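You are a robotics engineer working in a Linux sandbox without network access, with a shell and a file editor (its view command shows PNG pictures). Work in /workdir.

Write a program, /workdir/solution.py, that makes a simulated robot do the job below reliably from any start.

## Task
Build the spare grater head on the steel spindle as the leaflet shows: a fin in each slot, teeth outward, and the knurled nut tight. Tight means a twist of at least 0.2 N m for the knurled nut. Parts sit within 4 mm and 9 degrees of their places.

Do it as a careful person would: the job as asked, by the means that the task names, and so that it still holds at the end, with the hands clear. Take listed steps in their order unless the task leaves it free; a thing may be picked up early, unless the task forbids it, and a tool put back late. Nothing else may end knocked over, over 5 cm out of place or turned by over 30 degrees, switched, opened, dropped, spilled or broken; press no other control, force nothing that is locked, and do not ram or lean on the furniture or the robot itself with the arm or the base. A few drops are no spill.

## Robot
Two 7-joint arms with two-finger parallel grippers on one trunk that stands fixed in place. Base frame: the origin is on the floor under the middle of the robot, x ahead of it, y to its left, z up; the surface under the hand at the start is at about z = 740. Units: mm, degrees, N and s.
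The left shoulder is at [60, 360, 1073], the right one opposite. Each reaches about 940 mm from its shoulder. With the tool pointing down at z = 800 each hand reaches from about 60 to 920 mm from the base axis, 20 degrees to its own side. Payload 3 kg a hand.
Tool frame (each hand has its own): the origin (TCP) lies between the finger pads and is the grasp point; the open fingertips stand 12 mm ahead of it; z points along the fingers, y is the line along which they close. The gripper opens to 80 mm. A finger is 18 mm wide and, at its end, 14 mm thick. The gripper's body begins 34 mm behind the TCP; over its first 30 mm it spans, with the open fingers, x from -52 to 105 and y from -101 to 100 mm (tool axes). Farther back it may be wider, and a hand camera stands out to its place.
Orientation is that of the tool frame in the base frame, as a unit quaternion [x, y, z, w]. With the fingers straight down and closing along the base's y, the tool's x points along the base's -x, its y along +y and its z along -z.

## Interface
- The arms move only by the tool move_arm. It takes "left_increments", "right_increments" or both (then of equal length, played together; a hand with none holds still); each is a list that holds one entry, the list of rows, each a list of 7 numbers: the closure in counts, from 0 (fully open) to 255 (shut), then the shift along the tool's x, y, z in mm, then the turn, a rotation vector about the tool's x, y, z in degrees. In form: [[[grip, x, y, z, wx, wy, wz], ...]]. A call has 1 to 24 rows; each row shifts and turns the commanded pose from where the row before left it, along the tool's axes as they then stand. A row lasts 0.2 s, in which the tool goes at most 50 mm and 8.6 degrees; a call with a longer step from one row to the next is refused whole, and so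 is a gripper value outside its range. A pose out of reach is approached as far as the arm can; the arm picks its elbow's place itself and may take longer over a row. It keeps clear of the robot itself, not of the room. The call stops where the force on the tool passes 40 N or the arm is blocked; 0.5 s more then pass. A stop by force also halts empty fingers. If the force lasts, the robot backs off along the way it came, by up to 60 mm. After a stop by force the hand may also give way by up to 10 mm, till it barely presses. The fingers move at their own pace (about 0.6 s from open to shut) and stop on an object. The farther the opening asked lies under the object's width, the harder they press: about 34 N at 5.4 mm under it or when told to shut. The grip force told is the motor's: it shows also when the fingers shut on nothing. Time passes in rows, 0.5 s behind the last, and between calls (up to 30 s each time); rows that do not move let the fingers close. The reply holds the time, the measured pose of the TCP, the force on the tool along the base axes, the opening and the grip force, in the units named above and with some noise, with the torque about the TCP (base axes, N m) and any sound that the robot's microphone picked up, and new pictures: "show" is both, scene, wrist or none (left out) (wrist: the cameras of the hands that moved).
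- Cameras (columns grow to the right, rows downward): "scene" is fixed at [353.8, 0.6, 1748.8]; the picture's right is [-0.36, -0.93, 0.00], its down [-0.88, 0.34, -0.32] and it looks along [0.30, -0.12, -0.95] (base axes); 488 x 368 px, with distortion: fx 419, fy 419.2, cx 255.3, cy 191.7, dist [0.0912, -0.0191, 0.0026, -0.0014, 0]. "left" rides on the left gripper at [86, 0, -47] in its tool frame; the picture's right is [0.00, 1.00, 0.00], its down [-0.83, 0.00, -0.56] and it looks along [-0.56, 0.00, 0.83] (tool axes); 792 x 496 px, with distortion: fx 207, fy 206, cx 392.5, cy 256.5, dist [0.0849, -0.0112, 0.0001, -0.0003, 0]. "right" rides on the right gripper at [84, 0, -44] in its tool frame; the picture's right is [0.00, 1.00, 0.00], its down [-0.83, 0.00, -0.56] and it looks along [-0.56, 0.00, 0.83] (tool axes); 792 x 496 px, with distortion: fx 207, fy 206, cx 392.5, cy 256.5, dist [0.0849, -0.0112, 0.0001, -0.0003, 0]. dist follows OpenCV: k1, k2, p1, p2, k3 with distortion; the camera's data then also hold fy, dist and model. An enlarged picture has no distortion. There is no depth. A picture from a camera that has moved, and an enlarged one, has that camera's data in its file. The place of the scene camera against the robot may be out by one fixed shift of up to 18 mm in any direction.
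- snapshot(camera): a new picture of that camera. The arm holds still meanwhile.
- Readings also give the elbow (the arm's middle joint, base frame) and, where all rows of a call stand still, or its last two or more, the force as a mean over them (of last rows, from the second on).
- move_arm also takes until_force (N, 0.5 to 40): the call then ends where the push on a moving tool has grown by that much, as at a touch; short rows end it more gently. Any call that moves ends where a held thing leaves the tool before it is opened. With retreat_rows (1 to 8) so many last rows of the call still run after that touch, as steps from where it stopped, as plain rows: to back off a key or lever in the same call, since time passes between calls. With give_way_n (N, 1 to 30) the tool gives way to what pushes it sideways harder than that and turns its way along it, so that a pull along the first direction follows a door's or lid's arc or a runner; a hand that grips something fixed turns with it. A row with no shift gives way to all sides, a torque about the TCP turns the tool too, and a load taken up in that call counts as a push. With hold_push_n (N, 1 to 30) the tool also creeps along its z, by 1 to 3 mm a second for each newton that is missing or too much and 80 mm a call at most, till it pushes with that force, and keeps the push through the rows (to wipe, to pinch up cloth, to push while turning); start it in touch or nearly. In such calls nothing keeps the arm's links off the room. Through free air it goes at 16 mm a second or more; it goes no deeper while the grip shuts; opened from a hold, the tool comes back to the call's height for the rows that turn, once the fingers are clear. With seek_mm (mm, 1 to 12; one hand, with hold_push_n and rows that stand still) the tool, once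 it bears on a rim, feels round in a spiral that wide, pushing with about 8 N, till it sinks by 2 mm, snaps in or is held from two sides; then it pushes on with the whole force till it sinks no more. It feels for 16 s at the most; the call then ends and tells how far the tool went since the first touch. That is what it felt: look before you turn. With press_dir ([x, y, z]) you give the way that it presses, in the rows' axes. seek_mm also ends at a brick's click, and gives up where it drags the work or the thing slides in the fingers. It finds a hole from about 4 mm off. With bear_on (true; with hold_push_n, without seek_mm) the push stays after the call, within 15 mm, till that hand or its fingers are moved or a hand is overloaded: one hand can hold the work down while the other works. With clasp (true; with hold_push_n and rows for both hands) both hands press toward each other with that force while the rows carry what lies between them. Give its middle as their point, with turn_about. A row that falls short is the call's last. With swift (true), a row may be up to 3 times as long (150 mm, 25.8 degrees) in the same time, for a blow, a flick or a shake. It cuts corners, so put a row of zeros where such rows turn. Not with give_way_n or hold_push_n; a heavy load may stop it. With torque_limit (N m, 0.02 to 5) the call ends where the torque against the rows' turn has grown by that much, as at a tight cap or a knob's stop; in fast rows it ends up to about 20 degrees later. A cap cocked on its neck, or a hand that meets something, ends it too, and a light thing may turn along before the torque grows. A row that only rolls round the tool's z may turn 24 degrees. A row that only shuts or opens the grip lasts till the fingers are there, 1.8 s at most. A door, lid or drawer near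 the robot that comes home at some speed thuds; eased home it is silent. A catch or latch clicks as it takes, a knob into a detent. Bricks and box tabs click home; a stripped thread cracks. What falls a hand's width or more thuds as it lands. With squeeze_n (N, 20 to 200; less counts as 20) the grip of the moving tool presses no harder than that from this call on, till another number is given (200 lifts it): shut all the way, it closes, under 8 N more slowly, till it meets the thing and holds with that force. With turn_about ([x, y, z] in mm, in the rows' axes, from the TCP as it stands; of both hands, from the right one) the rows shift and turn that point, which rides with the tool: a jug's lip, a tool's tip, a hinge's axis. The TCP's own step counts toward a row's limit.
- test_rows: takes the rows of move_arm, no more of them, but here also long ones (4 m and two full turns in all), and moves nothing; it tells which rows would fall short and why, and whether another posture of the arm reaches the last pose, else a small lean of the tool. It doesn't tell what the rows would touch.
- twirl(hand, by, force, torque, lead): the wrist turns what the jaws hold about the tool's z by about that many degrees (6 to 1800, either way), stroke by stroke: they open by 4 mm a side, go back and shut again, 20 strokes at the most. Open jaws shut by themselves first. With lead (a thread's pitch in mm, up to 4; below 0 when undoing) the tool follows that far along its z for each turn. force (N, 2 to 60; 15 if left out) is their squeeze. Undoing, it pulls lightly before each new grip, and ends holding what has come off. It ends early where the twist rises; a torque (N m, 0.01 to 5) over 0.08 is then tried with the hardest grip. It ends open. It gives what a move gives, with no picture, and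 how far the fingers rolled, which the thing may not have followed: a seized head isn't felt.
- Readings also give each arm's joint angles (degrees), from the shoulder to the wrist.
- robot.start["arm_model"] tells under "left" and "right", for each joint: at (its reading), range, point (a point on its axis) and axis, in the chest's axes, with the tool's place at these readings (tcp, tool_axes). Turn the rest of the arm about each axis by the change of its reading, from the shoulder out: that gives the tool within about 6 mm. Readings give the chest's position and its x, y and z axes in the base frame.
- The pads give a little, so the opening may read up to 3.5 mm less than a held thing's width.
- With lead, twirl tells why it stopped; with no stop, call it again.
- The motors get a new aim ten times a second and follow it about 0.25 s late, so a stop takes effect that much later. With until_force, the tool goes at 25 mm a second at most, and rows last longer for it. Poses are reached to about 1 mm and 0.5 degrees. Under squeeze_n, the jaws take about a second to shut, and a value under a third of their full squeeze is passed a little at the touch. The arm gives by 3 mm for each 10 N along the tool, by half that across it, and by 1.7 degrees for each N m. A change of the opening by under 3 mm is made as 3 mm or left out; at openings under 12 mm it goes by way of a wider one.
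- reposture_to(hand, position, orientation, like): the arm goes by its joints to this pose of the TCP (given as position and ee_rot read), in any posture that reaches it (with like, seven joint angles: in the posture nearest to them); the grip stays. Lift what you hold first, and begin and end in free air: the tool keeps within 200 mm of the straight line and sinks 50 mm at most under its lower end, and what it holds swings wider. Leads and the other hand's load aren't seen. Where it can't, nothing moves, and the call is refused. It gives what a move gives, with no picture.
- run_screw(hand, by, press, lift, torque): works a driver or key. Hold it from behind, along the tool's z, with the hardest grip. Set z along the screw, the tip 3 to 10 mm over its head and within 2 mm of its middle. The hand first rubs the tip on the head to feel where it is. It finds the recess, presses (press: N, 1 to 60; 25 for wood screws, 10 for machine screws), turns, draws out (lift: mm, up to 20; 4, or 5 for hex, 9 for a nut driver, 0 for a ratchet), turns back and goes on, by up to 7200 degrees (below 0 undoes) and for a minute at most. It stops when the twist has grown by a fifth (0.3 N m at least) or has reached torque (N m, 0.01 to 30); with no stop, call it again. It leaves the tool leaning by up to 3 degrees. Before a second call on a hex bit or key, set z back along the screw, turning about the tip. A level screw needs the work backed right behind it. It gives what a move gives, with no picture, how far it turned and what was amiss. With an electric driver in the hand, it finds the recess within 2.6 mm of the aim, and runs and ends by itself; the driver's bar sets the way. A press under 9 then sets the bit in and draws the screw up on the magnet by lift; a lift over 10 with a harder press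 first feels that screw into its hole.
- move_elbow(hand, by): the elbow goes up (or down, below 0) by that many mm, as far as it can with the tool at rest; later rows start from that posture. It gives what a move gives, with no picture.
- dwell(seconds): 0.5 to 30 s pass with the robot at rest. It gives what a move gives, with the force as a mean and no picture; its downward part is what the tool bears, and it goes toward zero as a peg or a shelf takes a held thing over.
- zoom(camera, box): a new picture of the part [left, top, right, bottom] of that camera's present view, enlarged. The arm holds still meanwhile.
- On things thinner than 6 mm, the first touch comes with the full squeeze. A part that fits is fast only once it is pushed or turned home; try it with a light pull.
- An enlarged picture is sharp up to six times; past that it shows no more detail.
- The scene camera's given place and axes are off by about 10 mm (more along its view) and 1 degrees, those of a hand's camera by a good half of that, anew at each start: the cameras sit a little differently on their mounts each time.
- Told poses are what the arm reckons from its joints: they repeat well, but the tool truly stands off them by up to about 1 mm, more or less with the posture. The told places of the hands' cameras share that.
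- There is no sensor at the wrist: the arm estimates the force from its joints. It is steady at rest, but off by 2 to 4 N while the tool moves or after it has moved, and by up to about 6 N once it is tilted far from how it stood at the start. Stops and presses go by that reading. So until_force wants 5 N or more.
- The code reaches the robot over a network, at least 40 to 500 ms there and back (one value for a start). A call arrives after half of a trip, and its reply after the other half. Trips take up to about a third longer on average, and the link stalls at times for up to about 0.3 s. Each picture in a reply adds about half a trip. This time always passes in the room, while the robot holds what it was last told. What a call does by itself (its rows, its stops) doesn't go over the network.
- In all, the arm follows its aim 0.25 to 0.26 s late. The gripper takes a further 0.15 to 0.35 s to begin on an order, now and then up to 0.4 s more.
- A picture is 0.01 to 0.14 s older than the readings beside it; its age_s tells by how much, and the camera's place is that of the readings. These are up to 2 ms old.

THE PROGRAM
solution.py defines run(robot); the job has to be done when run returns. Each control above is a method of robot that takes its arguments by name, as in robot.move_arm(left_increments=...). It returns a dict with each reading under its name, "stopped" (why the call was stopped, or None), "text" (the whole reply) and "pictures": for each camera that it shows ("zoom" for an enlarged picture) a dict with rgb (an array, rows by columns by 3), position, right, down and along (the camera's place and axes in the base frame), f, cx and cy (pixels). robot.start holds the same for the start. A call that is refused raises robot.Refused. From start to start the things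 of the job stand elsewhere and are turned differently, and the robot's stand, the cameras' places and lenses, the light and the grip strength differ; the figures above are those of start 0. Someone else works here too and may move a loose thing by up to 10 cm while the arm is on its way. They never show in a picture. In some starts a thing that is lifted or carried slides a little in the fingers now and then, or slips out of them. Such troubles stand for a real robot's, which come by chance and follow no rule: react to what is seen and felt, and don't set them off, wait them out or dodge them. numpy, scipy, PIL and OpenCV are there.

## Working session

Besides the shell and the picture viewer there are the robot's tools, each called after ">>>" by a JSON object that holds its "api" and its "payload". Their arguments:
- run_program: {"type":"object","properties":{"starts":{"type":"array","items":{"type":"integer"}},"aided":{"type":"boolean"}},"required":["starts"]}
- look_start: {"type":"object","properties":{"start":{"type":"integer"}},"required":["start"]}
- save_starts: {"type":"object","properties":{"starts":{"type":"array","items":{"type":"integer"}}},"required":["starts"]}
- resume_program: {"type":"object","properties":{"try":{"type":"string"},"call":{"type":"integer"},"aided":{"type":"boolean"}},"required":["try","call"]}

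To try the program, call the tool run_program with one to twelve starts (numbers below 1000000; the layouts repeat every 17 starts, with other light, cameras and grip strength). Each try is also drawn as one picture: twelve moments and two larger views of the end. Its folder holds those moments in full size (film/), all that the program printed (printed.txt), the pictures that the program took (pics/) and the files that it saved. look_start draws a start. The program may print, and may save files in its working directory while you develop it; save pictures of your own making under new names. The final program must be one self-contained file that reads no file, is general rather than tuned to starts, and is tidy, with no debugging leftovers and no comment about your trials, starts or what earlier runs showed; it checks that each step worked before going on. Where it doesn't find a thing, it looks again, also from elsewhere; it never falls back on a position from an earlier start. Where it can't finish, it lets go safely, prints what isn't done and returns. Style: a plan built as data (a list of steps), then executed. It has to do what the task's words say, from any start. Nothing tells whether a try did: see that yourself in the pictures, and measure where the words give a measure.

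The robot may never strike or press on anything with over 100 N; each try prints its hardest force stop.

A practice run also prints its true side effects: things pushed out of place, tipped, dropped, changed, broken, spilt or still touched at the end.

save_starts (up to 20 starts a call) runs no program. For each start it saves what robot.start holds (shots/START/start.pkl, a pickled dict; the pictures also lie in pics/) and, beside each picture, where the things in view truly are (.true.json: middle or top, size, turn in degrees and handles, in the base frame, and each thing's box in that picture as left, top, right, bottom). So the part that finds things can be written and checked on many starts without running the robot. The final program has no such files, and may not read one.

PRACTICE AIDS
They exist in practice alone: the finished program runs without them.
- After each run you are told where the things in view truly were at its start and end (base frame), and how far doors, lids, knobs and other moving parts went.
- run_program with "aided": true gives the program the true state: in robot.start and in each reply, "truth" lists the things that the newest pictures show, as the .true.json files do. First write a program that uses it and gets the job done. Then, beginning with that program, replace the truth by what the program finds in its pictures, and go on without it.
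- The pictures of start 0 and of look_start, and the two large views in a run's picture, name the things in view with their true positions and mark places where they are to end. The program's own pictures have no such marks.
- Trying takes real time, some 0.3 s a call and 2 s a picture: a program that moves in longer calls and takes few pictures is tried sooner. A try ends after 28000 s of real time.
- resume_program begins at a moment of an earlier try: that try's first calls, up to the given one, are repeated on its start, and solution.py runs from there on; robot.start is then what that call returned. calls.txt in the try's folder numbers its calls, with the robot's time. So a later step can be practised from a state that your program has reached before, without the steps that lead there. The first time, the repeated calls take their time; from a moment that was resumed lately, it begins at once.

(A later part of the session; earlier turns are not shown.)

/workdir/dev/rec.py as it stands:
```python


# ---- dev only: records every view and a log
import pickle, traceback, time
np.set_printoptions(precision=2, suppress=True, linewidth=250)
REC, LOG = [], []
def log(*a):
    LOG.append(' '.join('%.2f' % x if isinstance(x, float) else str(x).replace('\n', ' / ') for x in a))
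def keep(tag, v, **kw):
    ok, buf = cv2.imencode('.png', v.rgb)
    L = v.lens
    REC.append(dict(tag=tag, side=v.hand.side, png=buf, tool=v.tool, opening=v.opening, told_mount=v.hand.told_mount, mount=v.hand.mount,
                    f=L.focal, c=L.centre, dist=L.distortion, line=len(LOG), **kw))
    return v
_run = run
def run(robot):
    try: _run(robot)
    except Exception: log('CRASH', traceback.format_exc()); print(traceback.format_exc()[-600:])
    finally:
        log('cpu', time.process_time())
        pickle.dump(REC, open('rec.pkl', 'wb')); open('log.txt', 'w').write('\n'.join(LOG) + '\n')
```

View /workdir/tmp/m.png

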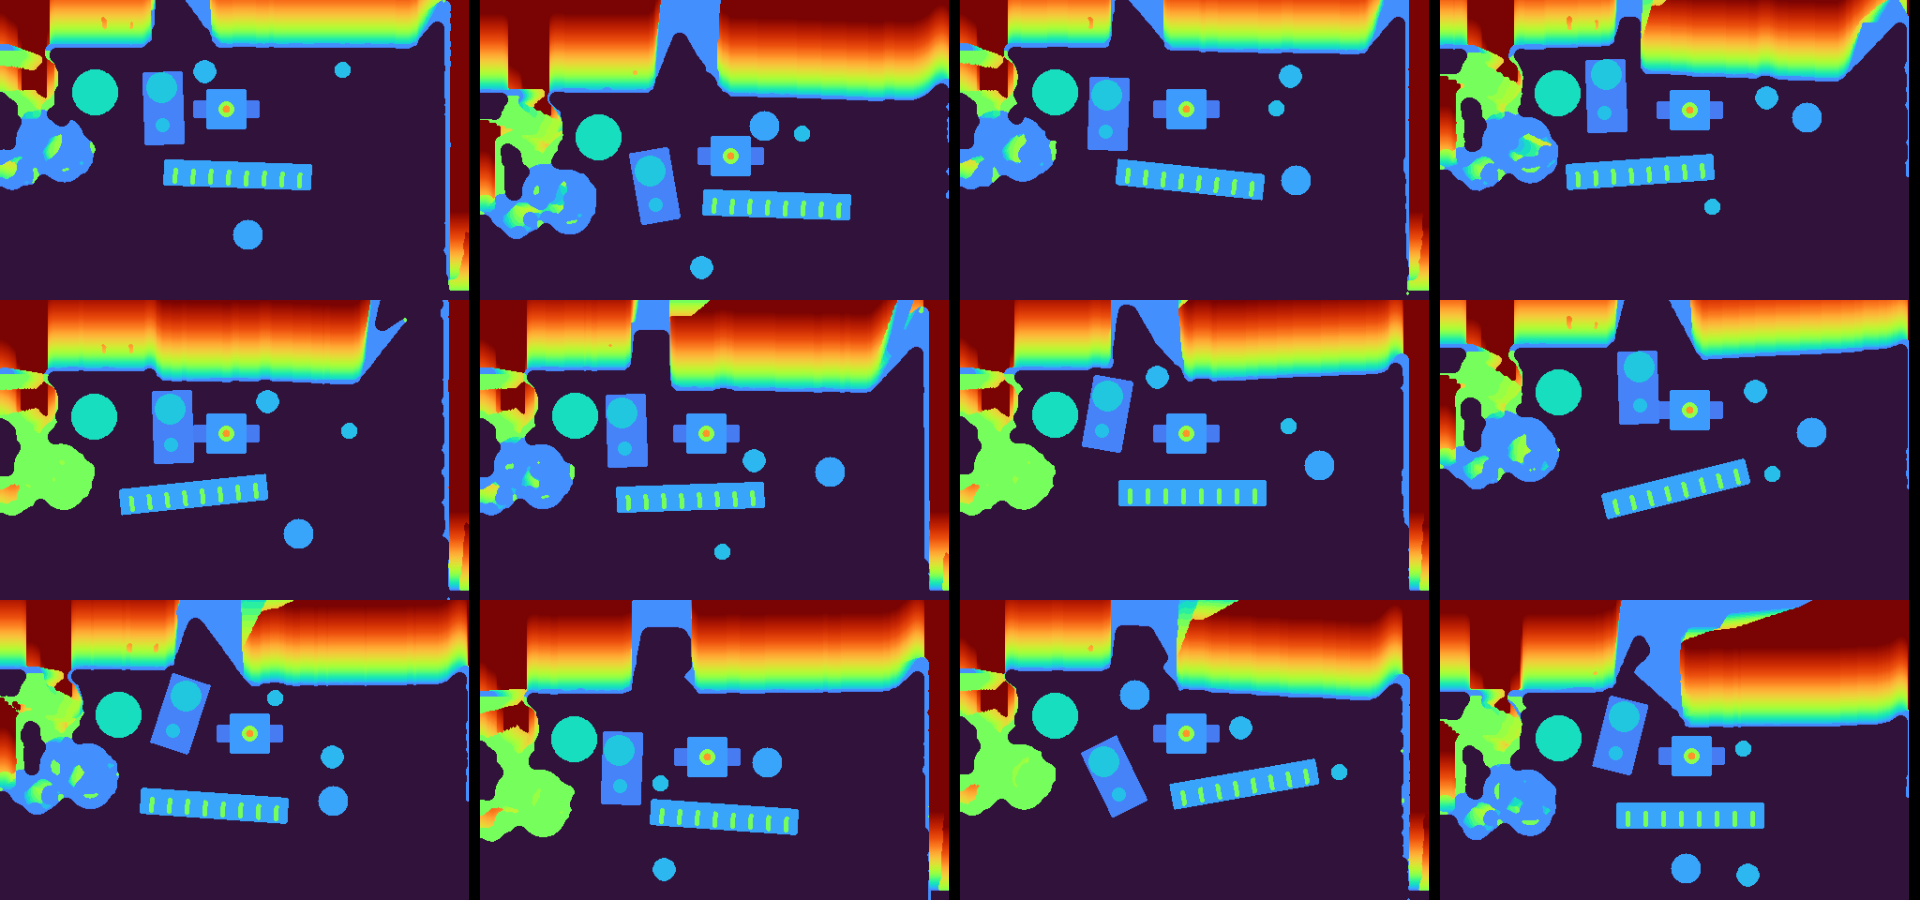

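```bash
cd /workdir; ls; ls dev dev/src; cat dev/build.sh; cat dev/src/a_geometry.py dev/src/b_hand.py
```

```text
__pycache__
dev
pics
runs
shots
solution.py
start0
tmp
dev:
base.py
base2.py
build.sh
collect.py
fit0.py
layouts.py
lib.py
mont.py
rec.py
src
t1.py
t10.py
t11.py
t12.py
t13.py
t2.py
t3.py
t4.py
t5.py
t6.py
t7.py
t8.py
t9.py

dev/src:
a_geometry.py
b_hand.py
c_shapes.py
d_fit.py
e_map.py
f_bench.py
g_cell.py
h_job.py
#!/bin/bash
cd /workdir
if [ "$1" = final ]; then cat dev/src/*.py | grep -v '#DEV$' > solution.py; else cat dev/src/*.py dev/rec.py > solution.py; fi
python3 -m py_compile solution.py && wc -l solution.py
"""Builds the spare grater head on the steel spindle, guided by the two hand cameras.

Lengths are in mm and angles in degrees.  A tool pose is [x, y, z, yaw, lean]: at yaw 0 the
camera is on the robot's side of the fingers, and a positive lean raises the camera.
"""
from dataclasses import dataclass, field
from functools import cached_property
from itertools import product

import cv2
import numpy as np
from scipy.optimize import least_squares
from scipy.spatial.transform import Rotation


class Trouble(Exception):
    """Something did not go as planned; the step may be tried again."""


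class NoWay(Trouble):
    """No pose was found that is both clear and in reach."""


# ---------------------------------------------------------------- geometry

def frame(place=(0, 0, 0), yaw=0.0, pitch=0.0):
    T = np.eye(4)
    cy, sy, cp, sp = (f(np.radians(a)) for a in (yaw, pitch) for f in (np.cos, np.sin))
    T[:3, :3] = [[cy * cp, -sy, cy * sp], [sy * cp, cy, sy * sp], [-sp, 0, cp]]
    T[:3, 3] = place
    return T


def frame_of(axes, place):
    u, _, vt = np.linalg.svd(axes)
    T = frame(place)
    T[:3, :3] = u @ vt
    return T


def nudge(step):
    """The frame of a shift followed by a rotation vector."""
    T = frame(step[:3])
    T[:3, :3] = cv2.Rodrigues(np.radians(step[3:6]))[0]
    return T


def inverse(T):
    return np.linalg.inv(T)


def carry(T, points):
    return np.asarray(points, float) @ T[:3, :3].T + T[:3, 3]


def tool_frame(pose):
    return frame(pose[:3], pose[3], 180 + pose[4])


def yaw_of(T):
    return np.degrees(np.arctan2(-T[0, 1], T[1, 1]))


def heading(yaw):
    return frame(yaw=yaw)[:3, 0]


def bearing(vector):
    return np.degrees(np.arctan2(vector[1], vector[0]))


def wrap(angle, period=360.0):
    return (angle + period / 2) % period - period / 2


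def raised(pose, by):
    return pose + [0, 0, by, 0, 0]


def lattice(low, high, spacing=8.0):
    """Points that fill a box."""
    axes = [np.linspace(a, b, int(np.ceil((b - a) / spacing)) + 1) for a, b in zip(low, high)]
    return np.stack(np.meshgrid(*axes), -1).reshape(-1, 3)


def pose_for(point, in_tool, yaw, lean):
    """The tool pose that brings a point of the tool frame to a point of the room."""
    return np.r_[point - carry(tool_frame([0, 0, 0, yaw, lean]), in_tool), yaw, lean]


# ---------------------------------------------------------------- cameras and arms

def camera_frame(picture):
    return frame_of(np.stack([picture[k] for k in ('right', 'down', 'along')], 1), picture['position'])


class Lens:
    def __init__(self, picture):
        self.size = np.array(picture['rgb'].shape[1::-1])
        self.focal = np.array([picture['f'], picture.get('fy', picture['f'])])
        self.centre = np.array([picture['cx'], picture['cy']])
        self.distortion = np.array(picture.get('dist', np.zeros(5)), float)

    def pixels(self, points):
        """Where points of the camera frame show; points behind the camera land far outside."""
        xy = points[..., :2] / np.maximum(points[..., 2:], 1e-3)
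        if self.distortion.any():
            k1, k2, p1, p2, _ = self.distortion
            x, y = xy[..., 0], xy[..., 1]
            r2 = np.minimum(x * x + y * y, 5.0)
            scale = 1 + k1 * r2 + k2 * r2 * r2 + 2 * (p1 * y + p2 * x)
            xy = np.stack([x * scale + p2 * r2, y * scale + p1 * r2], -1)
        return xy * self.focal + self.centre

    def rays(self, pixels):
        xy = (pixels - self.centre) / self.focal
        for _ in range(12):
            rays = np.concatenate([xy, np.ones_like(xy[..., :1])], -1)
            xy = xy + 0.8 * (pixels - self.pixels(rays)) / self.focal
        return rays

    def inside(self, pixels, border=0):
        return ((pixels >= border) & (pixels <= self.size - 1 - border)).all(-1)


class View:
    """A picture of a hand camera, with the place of the tool when it was taken."""

    def __init__(self, hand, picture):
        self.hand = hand
        self.rgb = picture['rgb']
        self.lens = Lens(picture)
        self.tool = camera_frame(picture) @ inverse(hand.told_mount)
        self.opening = hand.opening
        self.shade = cv2.GaussianBlur(np.sqrt(self.rgb.astype(np.float32) * 255), (0, 0), 1.1)

    @cached_property
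    def edge_tensor(self):
        """At half size: the edges' doubled angles as vectors, of length one where they are strong."""
        small = cv2.GaussianBlur(self.shade, (0, 0), 1.3)[::2, ::2]
        gy, gx = np.gradient(small, axis=(0, 1))
        tensor = np.stack([(gx * gx - gy * gy).sum(2), 2 * (gx * gy).sum(2)], 2)
        return tensor / ((gx * gx + gy * gy).sum(2, keepdims=True) + 30)

    @property
    def camera(self):
        return self.tool @ self.hand.mount

    def pixels(self, points):
        return self.lens.pixels(carry(inverse(self.camera), points))

    def on_level(self, pixels, z):
        """Where the lines of sight through these pixels meet a level plane."""
        rays = self.lens.rays(np.asarray(pixels, float)) @ self.camera[:3, :3].T
        eye = self.camera[:3, 3]
        return eye + rays * (z - eye[2]) / np.minimum(rays[..., 2:], -1e-3)


def finger_points(opening, closed):
    """Points of the tool frame that the fingers sweep as they shut."""
    one = np.vstack([lattice((-7, closed / 2, 12), (7, opening / 2 + 14, 12), 4),
                     lattice((-9, closed / 2, -6), (9, opening / 2 + 14, 10), 4),
                     lattice((-10, closed / 2, -34), (10, opening / 2 + 26, -14))])
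    return np.vstack([one, one * [1, -1, 1]])


BALL = np.array([p for p in lattice([-1] * 3, [1] * 3, 0.2) if p @ p < 1.01 and p[2] < 0.01])
BODY = np.vstack([lattice((-24, -102, -100), (24, 102, -34)), lattice((-52, -21, -85), (-24, 21, -45)),
                  *(50 * BALL[BALL[:, 2] > -0.01] - [0, 0, z] for z in range(105, 260, 20))])


class Hand:
    ROW_SHIFT, ROW_TURN, MOST_ROWS = 45.0, 8.0, 24

    def __init__(self, robot, side):
        self.robot, self.side = robot, side
        self.reading = robot.start
        picture = robot.start['pictures'].get(side) or robot.snapshot(camera=side)['pictures'][side]
        self.lens = Lens(picture)
        self.told_mount = inverse(self.tool) @ camera_frame(picture)
        self.mount = self.told_mount
        self.shoulder = np.add(robot.start['chest position'], robot.start['arm_model'][side]['point'][0])
        self.roll_range = robot.start['arm_model'][side]['range'][6]
        self.outward = np.sign(self.shoulder[1])
        self.grip = 0
        self.hold = None
        self.pad_views = []
        self.pose = np.zeros(5)
        self.resync()

    @property
    def tool(self):
        return frame_of(Rotation.from_quat(self.reading[self.side + '_ee_rot']).as_matrix(),
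                        self.reading[self.side + '_position'])

    @property
    def opening(self):
        return self.reading[self.side + '_opening']

    def wrist(self, pose):
        """The middle of the wrist and the angle of its last joint, for an elbow that is up."""
        tool = tool_frame(pose)
        flange = carry(tool, (0, 0, -207))
        x, y, _ = (self.shoulder + [0, 0, 200] - flange) @ tool[:3, :3]
        upright = bearing(pose[:3] - self.shoulder) - pose[3]
        return flange + 88 * tool[:3, :2] @ (x, y) / np.hypot(x, y), upright + wrap(bearing((x, -y)) - upright)

    def strain(self, pose):
        """How near a pose is to the arm's limits; it is out of reach above one."""
        wrist, roll = self.wrist(pose)
        low, high = self.roll_range
        return max(np.linalg.norm(wrist - self.shoulder) / 717, abs(2 * roll - low - high) / (high - low - 12))

    def yaws(self, point, step, first=0.0):
        """Of the yaws so many degrees apart, those that the last joint may allow at a point."""
        low, high = bearing(point - self.shoulder) - np.flip(self.roll_range)
        return np.arange(low + (first - low) % step, high, step)

    def outline(self, pose, extra):
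        """Points of the room that the hand and the forearm take up, with further ones of the tool frame."""
        eye = self.mount[:3, 3]
        camera = np.vstack([eye + lattice((-16, -16, -20), (20, 16, 14)), np.linspace((28, 0, -103), eye, 10)])
        wrist = self.wrist(pose)[0]
        forearm = [70 * BALL + wrist + share * (self.shoulder + [0, 0, 100] - wrist) for share in (0, 0.15, 0.3)]
        return np.vstack([carry(tool_frame(pose), np.vstack([BODY, camera, extra])), *forearm])

    def can_follow(self, poses):
        frames = [tool_frame(p) for a, b in zip([self.pose, *poses], poses)
                  for p in np.linspace(a, b, 2 + int(np.linalg.norm((b - a)[3:]) / 30))[1:]]
        self.verdict = self.robot.test_rows(**{self.side + '_increments': [self.rows(frames)]})['text']
        return 'every row is in reach' in self.verdict

    @property
    def measured_pose(self):
        tool = self.tool
        yaw = self.pose[3] + wrap(yaw_of(tool) - self.pose[3])
        return np.r_[tool[:3, 3], yaw, np.degrees(np.arctan2(-tool[:3, 2] @ heading(yaw), -tool[2, 2]))]

    def resync(self):
        """Takes the measured pose as the commanded one, as the robot does after a stop."""
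        self.aim, self.pose = self.tool, self.measured_pose

    def rows(self, frames):
        steps = [inverse(a) @ b for a, b in zip([self.aim] + frames, frames)]
        return [[self.grip, *map(float, T[:3, 3]),
                 *map(float, Rotation.from_matrix(T[:3, :3]).as_rotvec(degrees=True))] for T in steps]

    def send(self, rows, **options):
        """Plays rows.  Tells what cut them short, if anything did."""
        self.reading = self.robot.move_arm(**{self.side + '_increments': [rows]}, **options)
        return self.reading['stopped'] or next((key for key in self.reading if 'out of reach' in key), None)

    def move(self, goal, shift=ROW_SHIFT, **options):
        """Goes straight to a pose.  Tells what cut the way short, if anything did."""
        span = goal - self.pose
        count = max(np.linalg.norm(span[:3]) / shift, np.linalg.norm(span[3:]) / self.ROW_TURN, 1)
        poses = np.linspace(self.pose, goal, int(np.ceil(count)) + 1)[1:]
        for first in range(0, len(poses), self.MOST_ROWS):
            batch = poses[first:first + self.MOST_ROWS]
            hindrance = self.send(self.rows([tool_frame(pose) for pose in batch]), **options)
            if hindrance:
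                return hindrance
            self.aim, self.pose = tool_frame(batch[-1]), batch[-1]
        return None

    def go(self, goal, shift=ROW_SHIFT):
        hindrance = self.move(goal, shift)
        if hindrance:
            self.resync()
            raise Trouble(f'the {self.side} arm was held up ({hindrance})')

    def settle(self, pose, point=(0, 0, 0), swing=1.5):
        """Brings a point of the tool to where this pose has it.

        The joints stick on very short moves, so each correction comes in anew from above and aside.
        """
        aim = pose
        for _ in range(4):
            self.go(aim + [0, swing, 3, 0, 0], shift=12)
            self.go(aim, shift=1.5)
            miss = carry(tool_frame(pose), point) - carry(self.tool, point)
            log('   settle', miss)  #DEV
            if np.hypot(*miss[:2]) < 0.25:
                break
            aim = aim + [*miss, 0, 0]

    def sink(self, by, shift=2.0):
        """Goes down by so much, or till it touches something.  Tells whether it went all the way."""
        hindrance = self.move(raised(self.pose, -by), shift, until_force=6)
        if hindrance:
            self.pose = raised(self.pose, self.tool[2, 3] - self.pose[2])
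            self.aim = tool_frame(self.pose)
        return not hindrance

    def rise(self, by, shift=ROW_SHIFT):
        self.go(raised(self.pose, by), shift)

    def raise_elbow(self):
        """Lifts the elbow if it has drifted to one side."""
        aside = heading(bearing(self.pose[:3] - self.shoulder) + 90) @ (self.reading[self.side + '_elbow'] - self.shoulder)
        if abs(aside) > 50:
            self.reading = self.robot.move_elbow(hand=self.side, by=200)
            self.resync()
            log('elbow', aside, heading(bearing(self.pose[:3] - self.shoulder) + 90) @ (self.reading[self.side + '_elbow'] - self.shoulder))  #DEV

    def jaws(self, opening):
        self.grip = int(round(255 * (1 - opening / 80)))
        self.send([[self.grip, 0, 0, 0, 0, 0, 0]])

    def release(self, opening):
        self.jaws(opening)
        self.hold = None

    def snapshot(self):
        return View(self, self.robot.snapshot(camera=self.side)['pictures'][self.side])

    def zoom(self, points):
        """An enlarged picture that holds these points of the room."""
        pixels = self.lens.pixels(carry(inverse(self.tool @ self.mount), points))
        low, high = pixels.min(0), pixels.max(0)
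        size = self.lens.size * np.clip(((high - low + 6) / self.lens.size).max(), 1 / 6, 0.9)
        corner = np.clip((low + high - size) / 2, 0, self.lens.size - 1 - size)
        box = [int(v) for v in (*corner, *(corner + size))]
        return View(self, self.robot.zoom(camera=self.side, box=box)['pictures']['zoom'])
```

```bash
cd /workdir; cat dev/src/c_shapes.py dev/src/d_fit.py dev/src/e_map.py
```

```text
# ---------------------------------------------------------------- shapes
# A shape gives the edges that an eye sees of it: rows of a point and the edge's direction.

def line(a, b, spacing=1.5):
    a, b = np.array(a, float), np.array(b, float)
    count = max(2, int(np.linalg.norm(b - a) / spacing))
    points = a + (np.arange(count)[:, None] + 0.5) / count * (b - a)
    return np.hstack([points, np.tile((b - a) / np.linalg.norm(b - a), (count, 1))])


def ring(radius, z):
    a = np.linspace(0, 2 * np.pi, int(18 + 3 * radius), endpoint=False)
    return np.stack([radius * np.cos(a), radius * np.sin(a), z + 0 * a, -np.sin(a), np.cos(a), 0 * a], 1)


def path(corners, spacing=1.5):
    return np.vstack([line(a, b, spacing) for a, b in zip(corners, corners[1:])])


def rectangle(half_x, half_y, z, spacing=1.5):
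    return path([(i * half_x, j * half_y, z) for i, j in ((1, 1), (-1, 1), (-1, -1), (1, -1), (1, 1))], spacing)


def moved(T, edges):
    return np.hstack([carry(T, edges[:, :3]), edges[:, 3:] @ T[:3, :3].T])


class Turned:
    """A body of revolution about z: its (radius, z) profile from the bottom up, and further edges."""

    def __init__(self, profile, *marks):
        self.profile = np.array(profile, float)
        self.marks = marks
        self.radius, self.height = self.profile.max(0)

    def flanks(self, eye):
        for (r0, z0), (r1, z1) in zip(self.profile, self.profile[1:]):
            if z1 - z0 > 2:
                cosine = (r0 + (r1 - r0) / (z1 - z0) * (eye[2] - z0)) / np.hypot(*eye[:2])
                for side in (-1, 1) if abs(cosine) < 1 else ():
                    out = heading(bearing(eye) + side * np.degrees(np.arccos(cosine)))
                    yield line(r0 * out + [0, 0, z0], r1 * out + [0, 0, z1])

    def edges(self, eye):
        edges = np.vstack([*(ring(r, z) for r, z in self.profile), *self.flanks(eye), *self.marks])
        sight = eye - edges[:, :3]
        steps = np.arange(1.0, 90.0, 1.5)[:, None, None]
        x, y, z = (edges[:, :3] + steps * sight / np.linalg.norm(sight, axis=1, keepdims=True)).T
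        radius = np.interp(z, self.profile[:, 1], self.profile[:, 0], left=0, right=0)
        return edges[~(np.hypot(x, y) < radius - 0.15).any(1)]


class Flat:
    """A shape whose edges are the same from wherever it is seen."""

    def __init__(self, *marks):
        self.marks = np.vstack(marks)

    def edges(self, eye):
        return self.marks


def pads(opening):
    """The sharp edges of both finger pads, in the tool frame."""
    edges = np.vstack([line((-8.7, 2.5, -6.6), (-8.7, 7.5, -6.6), 0.5), line((-6, 8.02, -7), (7, 8.02, -7)),
                       line((8.77, 9.4, -6), (8.77, 9.4, 6), 0.8), line((6.75, 7.5, 10.1), (6.75, 2.5, 10.1), 0.5)])
    edges[:, 1] += opening / 2
    shape = Flat(edges, edges * [1, -1, 1, 1, -1, 1])
    shape.on_fingers = True
    return shape


SLOT_EDGES = path([(14, 1.23, 14), (23.7, 1.23, 14), (23.7, -1.23, 14), (14, -1.23, 14)])
STAND_SHAPE = Turned([(13.9, 11.6), (13.9, 43.9), (4.5, 44), (4.5, 64), (12, 64.05), (12, 68.1)], rectangle(39.95, 39.95, 10.6, 3))
PLATE_SHAPE = Turned([(29.05, 0), (29.05, 4)], ring(7.5, 4))
HUB_SHAPE = Turned([(27.95, 0.4), (27.8, 14)], rectangle(5.57, 5.57, 14), *(moved(frame(yaw=a), SLOT_EDGES) for a in range(0, 360, 45)))
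CAP_SHAPE = Turned([(20.5, 0), (20.5, 11.9), (12, 18)], ring(3.2, 18))
WASHER_SHAPE = Turned([(11, 0), (11, 2.5)], ring(3.35, 2.5))
NUT_SHAPE = Turned([(7.5, 0), (7.5, 4.2), (13.5, 4.25), (13.5, 15.5)])

FIN_OUTLINE = np.array([(13, 0), (13, 10.4), (17.5, 10.5), (20, 13.3), (22.5, 16.5), (24.2, 20.2), (25.4, 24), (25.8, 28.3),
                        (25.4, 32.3), (24.4, 36.3), (22.6, 40), (20.5, 43.5), (17.3, 46.3), (13.8, 48.5), (10, 49.5),
                        (5, 50), (5, 56), (0, 56)])
HOLDER_EDGES = np.vstack([rectangle(24.8, 154.8, 14, 2), line((25, -155, 0.3), (25, 155, 0.3), 2)])


def fin_shape(lowest):
    """A fin seen from its toothed side, down to that height.  Its origin is the foot of its spine."""
    sides = [path(np.insert(FIN_OUTLINE, 1, y, axis=1)) for y in (-0.75, 0.75)]
    ends = [line((u, -0.4, v), (u, 0.4, v), 0.08) for u, v in FIN_OUTLINE[[0, -1]]]
    edges = np.vstack(sides + ends)
    return Flat(edges[edges[:, 2] >= lowest])


def spindle_shape(lowest):
    """The spindle down to that height above the table."""
    thread = [(2.9, max(lowest, 134.05)), (2.9, 157), (2, 158)]
    return Turned([(4.8, lowest), (4.8, 134)] + thread if lowest < 134 else thread)


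# ---------------------------------------------------------------- fitting shapes to pictures

class Sight:
    """The edges of a shape as one picture should show them, and the edges found near them."""

    def __init__(self, view, shape, seen_as):
        self.view = view
        edges = shape.edges(inverse(seen_as)[:3, 3])
        points = carry(seen_as, edges[:, :3])
        pixels = view.lens.pixels(points)
        along = view.lens.pixels(carry(seen_as, edges[:, :3] + 0.1 * edges[:, 3:])) - pixels
        shown = view.lens.inside(pixels, 4)
        if not getattr(shape, 'on_fingers', False):
            shown &= ~behind_fingers(view, points)
        self.points, self.pixels = edges[shown, :3], pixels[shown]
        self.along = along[shown] / np.linalg.norm(along[shown], axis=1, keepdims=True)
        self.across = self.along[:, ::-1] * [1, -1]
        if len(self.points) < 12:
            raise Trouble('a thing is out of view')

    def hunt(self, reach):
        """The shift of the whole outline, up to so many pixels, that lies best on edges; and how well."""
        tensor = self.view.edge_tensor
        steps = np.arange(-(reach // 2), reach // 2 + 1, dtype=int)
        every = slice(None, None, len(self.points) // 200 + 1)
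        u, v = np.rint(self.pixels[every] / 2).astype(int).T
        nx, ny = self.across[every].T
        rows = np.clip(v + steps[:, None, None], 0, tensor.shape[0] - 1)
        columns = np.clip(u + steps[None, :, None], 0, tensor.shape[1] - 1)
        weights = np.stack([nx * nx - ny * ny, 2 * nx * ny], 1).astype(np.float32)
        score = np.einsum('abnk,nk->ab', tensor[rows, columns], weights) / len(u)
        row, column = np.unravel_index(score.argmax(), score.shape)
        return 2.0 * np.array([steps[column], steps[row]]), score.max()

    def match(self, reach, shift=0.0):
        """Finds the sharpest edge across each point, rather a near one than a far one."""
        offsets = np.arange(-reach - 2, reach + 2.1, 0.5)
        grid = (self.pixels + shift)[:, None] + offsets[:, None] * self.across[:, None]
        strips = [(grid + t * self.along[:, None]).astype(np.float32) for t in (-2, 0, 2)]
        profile = np.mean([cv2.remap(self.view.shade, g, None, cv2.INTER_LINEAR, borderMode=cv2.BORDER_REPLICATE)
                           for g in strips], 0)
        slope = np.linalg.norm(profile[:, 4:] - profile[:, :-4], axis=2)
        peak = (slope[:, 1:-1] >= slope[:, :-2]) & (slope[:, 1:-1] >= slope[:, 2:])
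        best = (slope[:, 1:-1] * peak * np.exp(-0.5 * (offsets[3:-3] / reach) ** 2)).argmax(1)
        each = np.arange(len(best))
        before, at, after = (slope[each, best + k] for k in range(3))
        fine = np.clip(0.25 * (before - after) / np.minimum(before - 2 * at + after, -1e-6), -0.5, 0.5)
        self.found = self.pixels + shift + (offsets[best + 3] + fine)[:, None] * self.across
        self.weight = peak[each, best] * np.clip((at - 2) / 8, 0, 1)

    def misses(self, seen_as):
        return ((self.view.lens.pixels(carry(seen_as, self.points)) - self.found) * self.across).sum(1)


def behind_fingers(view, points):
    """Which points of the camera frame the fingers or the gripper's body hide."""
    eye, points = view.hand.mount[:3, 3], carry(view.hand.mount, points)
    hidden = np.zeros(len(points), bool)
    for x in (20, 10, 5, 0, -5, -10):
        share = (eye[0] - x) / np.maximum(eye[0] - points[:, 0], 1e-6)
        _, y, z = (eye + share[:, None] * (points - eye)).T
        out = abs(y) - view.opening / 2
        finger = (x < 15) & (z < 12.6) & (out > -0.4) & (out < 15.5 + np.clip(-6 - z, 0, 13))
        hidden |= (share < 1) & (finger | (z < -33) & (abs(y) < 106))
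    return hidden


def fit(scene, start, spread, hunt=0, reaches=(8, 5, 3)):
    """Adjusts numbers till the shapes of a scene lie on the edges of their pictures.

    scene(numbers) lists (view, shape, the shape's frame in the camera frame); spread tells how far
    each number may be from its start.  Gives the numbers and the least share of edges found.
    """
    start, spread = np.array(start, float), np.array(spread, float)
    numbers = start
    for stage, reach in enumerate(reaches):
        sights = [Sight(*entry) for entry in scene(numbers)]
        for sight in sights:
            sight.match(reach, sight.hunt(hunt)[0] if hunt and not stage else 0.0)

        def residuals(scaled):
            misses = np.concatenate([s.weight * s.misses(entry[2]) for s, entry in zip(sights, scene(start + scaled * spread))])
            soft = reach / 4 if stage else 10.0
            return np.r_[np.sign(misses) * soft * np.sqrt(np.log1p((misses / soft) ** 2)) / 2, scaled]

        numbers = start + spread * least_squares(residuals, (numbers - start) / spread, max_nfev=25, xtol=1e-4).x
    shares = [np.mean((abs(s.misses(entry[2])) < 1.5) & (s.weight > 0.25)) for s, entry in zip(sights, scene(numbers))]
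    return numbers, min(shares)


def measure(views, shape, guess, spread, hunt=30):
    """Where an upright shape stands, and the share of its edges that show there."""
    def scene(numbers):
        return [(view, shape, inverse(view.camera) @ frame(numbers[:3], numbers[3])) for view in views]

    numbers, share = fit(scene, [*guess[:3, 3], yaw_of(guess)], spread, hunt)
    return frame(numbers[:3], numbers[3]), share


# ---------------------------------------------------------------- the table from above

CELL, CORNER, CELLS = 2.0, np.array([250.0, -640.0]), (400, 540)
GRID = CORNER + CELL * np.stack(np.indices(CELLS), -1)

# log(red / green) and log(blue / green), counted from the table's own
COLOURS = {'table': (0, 0), 'blue': (-0.11, 0.62), 'gold': (0.47, -0.56), 'red': (1.19, 0.1),
           'pine': (0.45, -0.16), 'walnut': (0.62, -0.06), 'white': (0.3, 0.15)}


def chroma(rgb):
    logs = np.log(rgb.astype(np.float32) + 8)
    return logs[..., [0, 2]] - logs[..., [1]]


def box(half_x, half_y, x=0.0):
    return np.array([(x + i * half_x, j * half_y, 0) for i, j in ((1, 1), (-1, 1), (-1, -1), (1, -1))], float)


def disc(radius):
    return ring(radius, 0)[:, :3]


def paint(image, points, value, corner=CORNER):
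    cells = np.rint((points[:, 1::-1] - corner[::-1]) / CELL * 16).astype(np.int32)
    return cv2.fillConvexPoly(image, cv2.convexHull(cells), value, shift=4)


def kernel(radius):
    steps = np.arange(-int(radius / CELL), int(radius / CELL) + 1)
    return (np.hypot(steps, steps[:, None]) <= radius / CELL + 0.3).astype(np.uint8)


def patches(mask):
    """A mask without its specks and gaps."""
    mask = cv2.morphologyEx(mask.astype(np.uint8), cv2.MORPH_OPEN, np.ones((2, 2), np.uint8))
    return cv2.morphologyEx(mask, cv2.MORPH_CLOSE, kernel(16)) > 0


class TopView:
    """A wide picture laid out on the table, with a colour name's index for each cell."""

    def __init__(self, view, table):
        self.eye, self.level = view.camera[:3, 3], table + 10
        points = carry(inverse(view.camera), np.dstack([GRID, np.full(CELLS, self.level)]).reshape(-1, 3))
        pixels = view.lens.pixels(points).reshape(*CELLS, 2).astype(np.float32)
        hidden = cv2.dilate(behind_fingers(view, points).reshape(CELLS).astype(np.uint8), kernel(2))
        self.seen = cv2.erode((view.lens.inside(pixels) & (hidden == 0)).astype(np.uint8), kernel(8)) > 0
        rgb = cv2.GaussianBlur(cv2.remap(view.rgb, pixels, None, cv2.INTER_LINEAR, borderMode=cv2.BORDER_REPLICATE), (0, 0), 0.7)
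        tint = chroma(rgb)
        tint -= np.median(tint[self.seen & (tint[..., 0] < -0.1) & (tint[..., 1] < 0.1)], 0)
        self.colour = np.argmin([((tint - c) ** 2).sum(-1) for c in COLOURS.values()], 0)
        light = np.log(rgb.mean(-1) + 8)
        self.busy = (self.colour > 0) | (abs(light - cv2.GaussianBlur(light, (0, 0), 3)) > 0.1)
        self.bare = (self.seen & ~patches(self.busy)).astype(np.uint8)

    def empty_at(self, z):
        """The cells where a line of sight to the bare table passes at this height."""
        stretch = (self.eye[2] - self.level) / (self.eye[2] - z)
        shift = (1 - stretch) * (self.eye[1::-1] - CORNER[::-1]) / CELL
        return cv2.warpAffine(self.bare, np.c_[stretch * np.eye(2), shift], CELLS[::-1], flags=cv2.WARP_INVERSE_MAP) > 0

    def past(self, blocks, margin):
        """The cells that are seen and not covered by these blocks."""
        covered = np.zeros(CELLS, np.uint8)
        for foot, top in blocks:
            stretch = (self.eye[2] - self.level) / max(self.eye[2] - top, 50)
            paint(covered, np.vstack([foot, self.eye + (foot - self.eye) * stretch]), 1)
        return self.seen & (cv2.dilate(covered, kernel(margin)) == 0)


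def likely_places(tops, blocks, outline, colours, yaws=(0,)):
    """The frames where a patch of this outline and these colours stands out, the best first."""
    seen = [top.past(blocks, 2) for top in tops]

    def share(names):
        wanted = [list(COLOURS).index(name) for name in names]
        return (sum(s & np.isin(top.colour, wanted) for s, top in zip(seen, tops)) / np.maximum(sum(seen), 1)).astype(np.float32)

    own, foreign = share(colours), share([*colours, 'white'])
    half = int(np.linalg.norm(outline, axis=1).max() / CELL) + 9
    scores = []
    for yaw in yaws:
        patch = paint(np.zeros((2 * half + 1,) * 2, np.uint8), carry(frame(yaw=yaw), outline), 1, -np.full(2, half * CELL))
        band = cv2.dilate(patch, kernel(14)) - cv2.dilate(patch, kernel(4))
        scores.append(cv2.filter2D(own, -1, patch / patch.sum()) - cv2.filter2D(foreign, -1, band / band.sum()))
    best, turn = np.max(scores, 0), np.argmax(scores, 0)
    peaks = np.argwhere((best > 0.25) & (best >= cv2.dilate(best, kernel(20))))
    return [frame((*GRID[i, j], 0), yaws[turn[i, j]]) for i, j in sorted(peaks, key=lambda p: -best[tuple(p)])]


def clutter_heights(tops, blocks, table):
    """A height for each cell that is neither bare table nor a known block.

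    Things count as rising away from the robot as the leaflets do, unless a camera sees past them.
    All but the leaflets, which are large and white, count as a cup's height taller.
    """
    seen = [top.past(blocks, 18) for top in tops]
    busy = patches(np.any([top.busy & s for top, s in zip(tops, seen)], 0))
    white = patches(np.any([(top.colour == list(COLOURS).index('white')) & s for top, s in zip(tops, seen)], 0))
    _, labels, sizes, _ = cv2.connectedComponentsWithStats(white.astype(np.uint8))
    paper = white & (sizes[labels, cv2.CC_STAT_AREA] > 4000)
    extra = np.where(cv2.dilate(paper.astype(np.uint8), kernel(16)), 4, 60)
    rows = np.arange(CELLS[0])[:, None]
    busy &= (rows > 50) | np.logical_or.accumulate(~busy, 0)
    depth = CELL * (rows - np.maximum.accumulate(np.where(busy, -200, rows), 0))
    heights = busy * np.minimum(extra + 1.75 * depth, 300)
    for height in range(10, 130, 10):
        empty = np.any([top.empty_at(table + height) for top in tops], 0)
        heights[empty] = np.minimum(heights, np.maximum(extra, height))[empty]
    return (table + heights).astype(np.float32)


class Heights:
    """How high things stand on the table, widened by each of several margins."""
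    MARGINS = (2, 4, 6, 10, 16)

    def __init__(self, clutter, blocks):
        heights = clutter
        for foot, top in blocks:
            heights = np.maximum(heights, paint(np.zeros(CELLS, np.float32), foot, float(top)))
        self.widened = np.stack([cv2.dilate(heights, kernel(m)) + m / 4 for m in self.MARGINS], -1)

    def lift_needed(self, points):
        """For each margin, by how much the points have to rise to be clear."""
        cells = np.clip(np.rint((points[:, :2] - CORNER) / CELL).astype(int), 0, np.subtract(CELLS, 1))
        return (self.widened[cells[:, 0], cells[:, 1]] - points[:, 2:]).max(0)

    def clearance(self, points):
        return max([m for m, lift in zip(self.MARGINS, self.lift_needed(points)) if lift <= 0], default=0)
```

```bash
cd /workdir; cat dev/src/f_bench.py dev/src/g_cell.py
```

```text
# ---------------------------------------------------------------- the things of the job

@dataclass(frozen=True)
class Part:
    """A round part that goes on the spindle.  Heights are those of its underside above the table."""
    name: str
    shape: Turned
    colours: tuple
    lies_at: float      # where it is found
    seat: float         # where it ends
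    let_go: float       # the lowest that the hand can take it
    toe: float          # how far the fingertips stay above its underside
    leans: tuple        # of the tool, with which it can go on the spindle
    keyed: bool = False


PLATE = Part('brass plate', PLATE_SHAPE, ('gold',), 18, 68, 78, -6, (38, 44))
HUB = Part('slotted hub', HUB_SHAPE, ('blue',), 0, 72, 81, 3.5, (38, 44), keyed=True)
CAP = Part('nose cap', CAP_SHAPE, ('blue',), 0, 128, 128, 2.5, (0, 10, 20, 30))
WASHER = Part('red washer', WASHER_SHAPE, ('red',), 18, 146, 152, -4.5, (0, 10, 20, 30))
NUT = Part('knurled nut', NUT_SHAPE, ('gold',), 0, 148, 154, 3.5, (0,))
PARTS = (PLATE, HUB, CAP, WASHER, NUT)

TIP = 158.0                                 # the spindle's end above the table
FIN_IN_HUB = frame((10, 0, 4))
HOLDER_SLOTS = [frame((-6.5, y, 4)) for y in range(-133, 134, 38)]
FIXTURES = {'stand': (box(40, 40), ('pine',), range(-45, 45, 5), 12),
            'holder': (box(25, 155), ('pine',), range(90, 270, 2), 14),
            'rest': (box(75, 40), ('walnut', 'gold', 'red'), range(-90, 90, 4), 8),
            'drain disc': (disc(46), ('white',), (0,), 31)}


class Bench:
    """What is known of the table: where things are, and how far the head is built."""

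    def __init__(self):
        self.table = 740.0
        self.places = {}            # the frames of the fixtures and of the parts that lie about
        self.mounted = []
        self.fins = list(range(len(HOLDER_SLOTS)))
        self.filled = []
        self.hub = None             # its frame once it is on the spindle
        self.clutter = None
        self.surveys = 0

    def read(self, views):
        """Finds the things in wide pictures."""
        tops = [TopView(view, self.table) for view in views]
        self.places = {name: self.places[name] for name in ('stand',) if name in self.places}
        for name, (outline, colours, yaws, _) in FIXTURES.items():
            if name not in self.places:
                self.adopt(name, likely_places(tops, [], outline, colours, yaws), 0)
        if 'stand' not in self.places:
            raise Trouble('the spindle is not to be seen')
        for part in PARTS:
            if part not in self.mounted:
                self.adopt(part, likely_places(tops, [], disc(part.shape.radius), part.colours), part.lies_at)
        self.clutter = clutter_heights(tops, self.blocks(), self.table)

    def adopt(self, thing, candidates, height):
        """Takes the best place for a thing that no other has taken."""
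        taken = [place[:2, 3] for other, place in self.places.items() if other != 'rest']
        for place in candidates:
            if all(np.linalg.norm(place[:2, 3] - spot) > 30 for spot in taken):
                self.places[thing] = frame((0, 0, self.table + height)) @ place
                return

    def place_of(self, thing):
        if thing not in self.places:
            raise Trouble(f'the {getattr(thing, "name", thing)} is not to be seen')
        return self.places[thing]

    def fingers_fit(self, part, yaw):
        """The washer lies on a bar along its rest; the fingers have to straddle that."""
        return part is not WASHER or abs(wrap(yaw - yaw_of(self.place_of('rest')), 180)) < 20

    def blocks(self, without=()):
        """The known things as (footprint, top)."""
        shapes = {name: [(outline, top)] for name, (outline, _, _, top) in FIXTURES.items()}
        shapes.update({part: [(disc(part.shape.radius + 1), part.shape.height + 4 * (part is NUT))] for part in PARTS})
        shapes['stand'] += [(box(16, 68), 7), (disc(14), 68)]
        if 'spindle' not in without:
            shapes['stand'] += [(disc(5), TIP), *((disc(p.shape.radius), p.seat + p.shape.height + 4) for p in self.mounted)]
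            shapes['stand'] += [(disc(radius), top) for radius, top in ((37, 116), (31, 126), (24, 133)) if self.filled]
        if 'fins' not in without:
            shapes['holder'] += [(carry(HOLDER_SLOTS[fin], box(14, 2, 13)), 60) for fin in self.fins]
        return [(carry(place, outline), place[2, 3] + top) for thing, place in self.places.items()
                if thing not in without for outline, top in shapes[thing]]

    def heights(self, without=()):
        return Heights(self.clutter, self.blocks(without))

    def free_spots(self):
        """Places on the near part of the table, those with the most room round them first."""
        bare = self.heights().widened[..., 0] < self.table + 3
        room = cv2.distanceTransform(bare.astype(np.uint8), cv2.DIST_L2, 5)
        near = max(420, self.places['stand'][0, 3] - 320)
        spots = lattice((near, -330, self.table), (near + 240, 90, self.table), 30)
        return sorted(spots, key=lambda spot: -room[tuple(np.rint((spot[:2] - CORNER) / CELL).astype(int))])[:8]


# ---------------------------------------------------------------- moving about

@dataclass
class Hold:
    """How a thing sits in a hand: its origin in the tool frame, the lean that makes it upright,
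    and its yaw less the tool's."""
    thing: object
    numbers: np.ndarray
    bulk: np.ndarray

    @classmethod
    def of(cls, thing, pose, place, bulk):
        x, _, z = carry(inverse(tool_frame(pose)), place[:3, 3])
        return cls(thing, np.array([x, 0, z, pose[4], yaw_of(place) - pose[3]]), bulk)

    @staticmethod
    def frame_for(numbers):
        return frame(numbers[:3], 0, -180 - numbers[3]) @ frame(yaw=numbers[4])

    @property
    def frame(self):
        return self.frame_for(self.numbers)

    @property
    def points(self):
        return carry(self.frame, self.bulk)

    def pose(self, origin, yaw):
        return pose_for(origin, self.numbers[:3], yaw, self.numbers[3])


@dataclass
class Way:
    """A way to do something: the hand travels to the first pose and goes straight to the others."""
    hand: Hand
    poses: list
    fingers: np.ndarray
    rank: float = 0
    thing: object = None


class Cell:
    """Both hands and the table.  One hand works at a time; the other waits at its side."""
    WAITING = {'right': np.array([470.0, -330, 1100, 0, 0]), 'left': np.array([470.0, 370, 1100, 0, 0])}
    TURNING_RADIUS = 540.0

    def __init__(self, robot):
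        self.robot = robot
        self.hands = [Hand(robot, side) for side in ('right', 'left')]
        self.bench = Bench()

    def drawn_in(self, hand, pose):
        out = pose[:2] - hand.shoulder[:2]
        return np.r_[hand.shoulder[:2] + out * min(1, self.TURNING_RADIUS / np.linalg.norm(out)), pose[2:]]

    def route(self, hand, goal):
        """Poses that lead up, over everything and down to a goal.  Large turns are made near the robot."""
        stops = [hand.pose, goal]
        if np.linalg.norm((goal - hand.pose)[3:]) > 30:
            stops[1:1] = [self.drawn_in(hand, pose) for pose in stops]
        level = 1060
        if self.bench.clutter is not None:
            heights = self.bench.heights()
            extra = finger_points(hand.opening, hand.opening)
            extra = np.vstack([extra, hand.hold.points]) if hand.hold else extra
            level = 10 + max(pose[2] + heights.lift_needed(hand.outline(pose, extra))[3]
                             for a, b in zip(stops, stops[1:])
                             for pose in np.linspace(a, b, 2 + int(np.linalg.norm((b - a) * [1, 1, 0, 2, 2]) / 25)))
        poses = [hand.pose, *(raised(pose, max(0, level - pose[2])) for pose in stops), goal]
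        return [b for a, b in zip(poses, poses[1:]) if np.linalg.norm(b - a) > 0.01]

    def follow(self, hand, goal):
        for leg, pose in enumerate(self.route(hand, goal)):
            if leg:
                hand.raise_elbow()
            hand.go(pose)

    def park(self, hand):
        if np.linalg.norm(hand.pose - self.WAITING[hand.side]) > 10:
            self.follow(hand, self.WAITING[hand.side])

    def other(self, hand):
        return self.hands[hand is self.hands[0]]

    def travel(self, hand, goal):
        self.park(self.other(hand))
        self.follow(hand, goal)
        log('at', hand.side, goal, hand.reading[hand.side + '_joint angles'], hand.reading['clock'])  #DEV

    def clearance(self, way, heights):
        """The room left round the hand all along a way; none if it is out of reach."""
        hand = way.hand
        if max(map(hand.strain, way.poses)) > 1:
            return 0
        points = np.vstack([hand.outline(pose, way.fingers) for pose in way.poses])
        apart = (points[:, 1] - self.WAITING[self.other(hand).side][1]) * hand.outward
        return heights.clearance(points) if apart.min() > 115 else 0

    def choose(self, ways, heights, what):
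        """The best of these ways that is clear and that the arm can follow."""
        rated = [(self.clearance(way, heights), way) for way in ways]
        rated = sorted((entry for entry in rated if entry[0]), key=lambda entry: (
            -min(entry[0], 6), entry[1].rank, -entry[0], max(map(entry[1].hand.strain, entry[1].poses))))
        for _, way in rated[:15]:
            self.park(self.other(way.hand))
            if way.hand.can_follow(self.route(way.hand, way.poses[0]) + way.poses[1:]):
                log('chose', what, way.hand.side, way.poses[-1], 'clear', _, 'of', len(rated), 'strain', max(map(way.hand.strain, way.poses)))  #DEV
                return way
            log('  rejected', way.hand.side, way.poses[-1], way.hand.verdict)  #DEV
        raise NoWay(f'there is no clear way to {what}')
```

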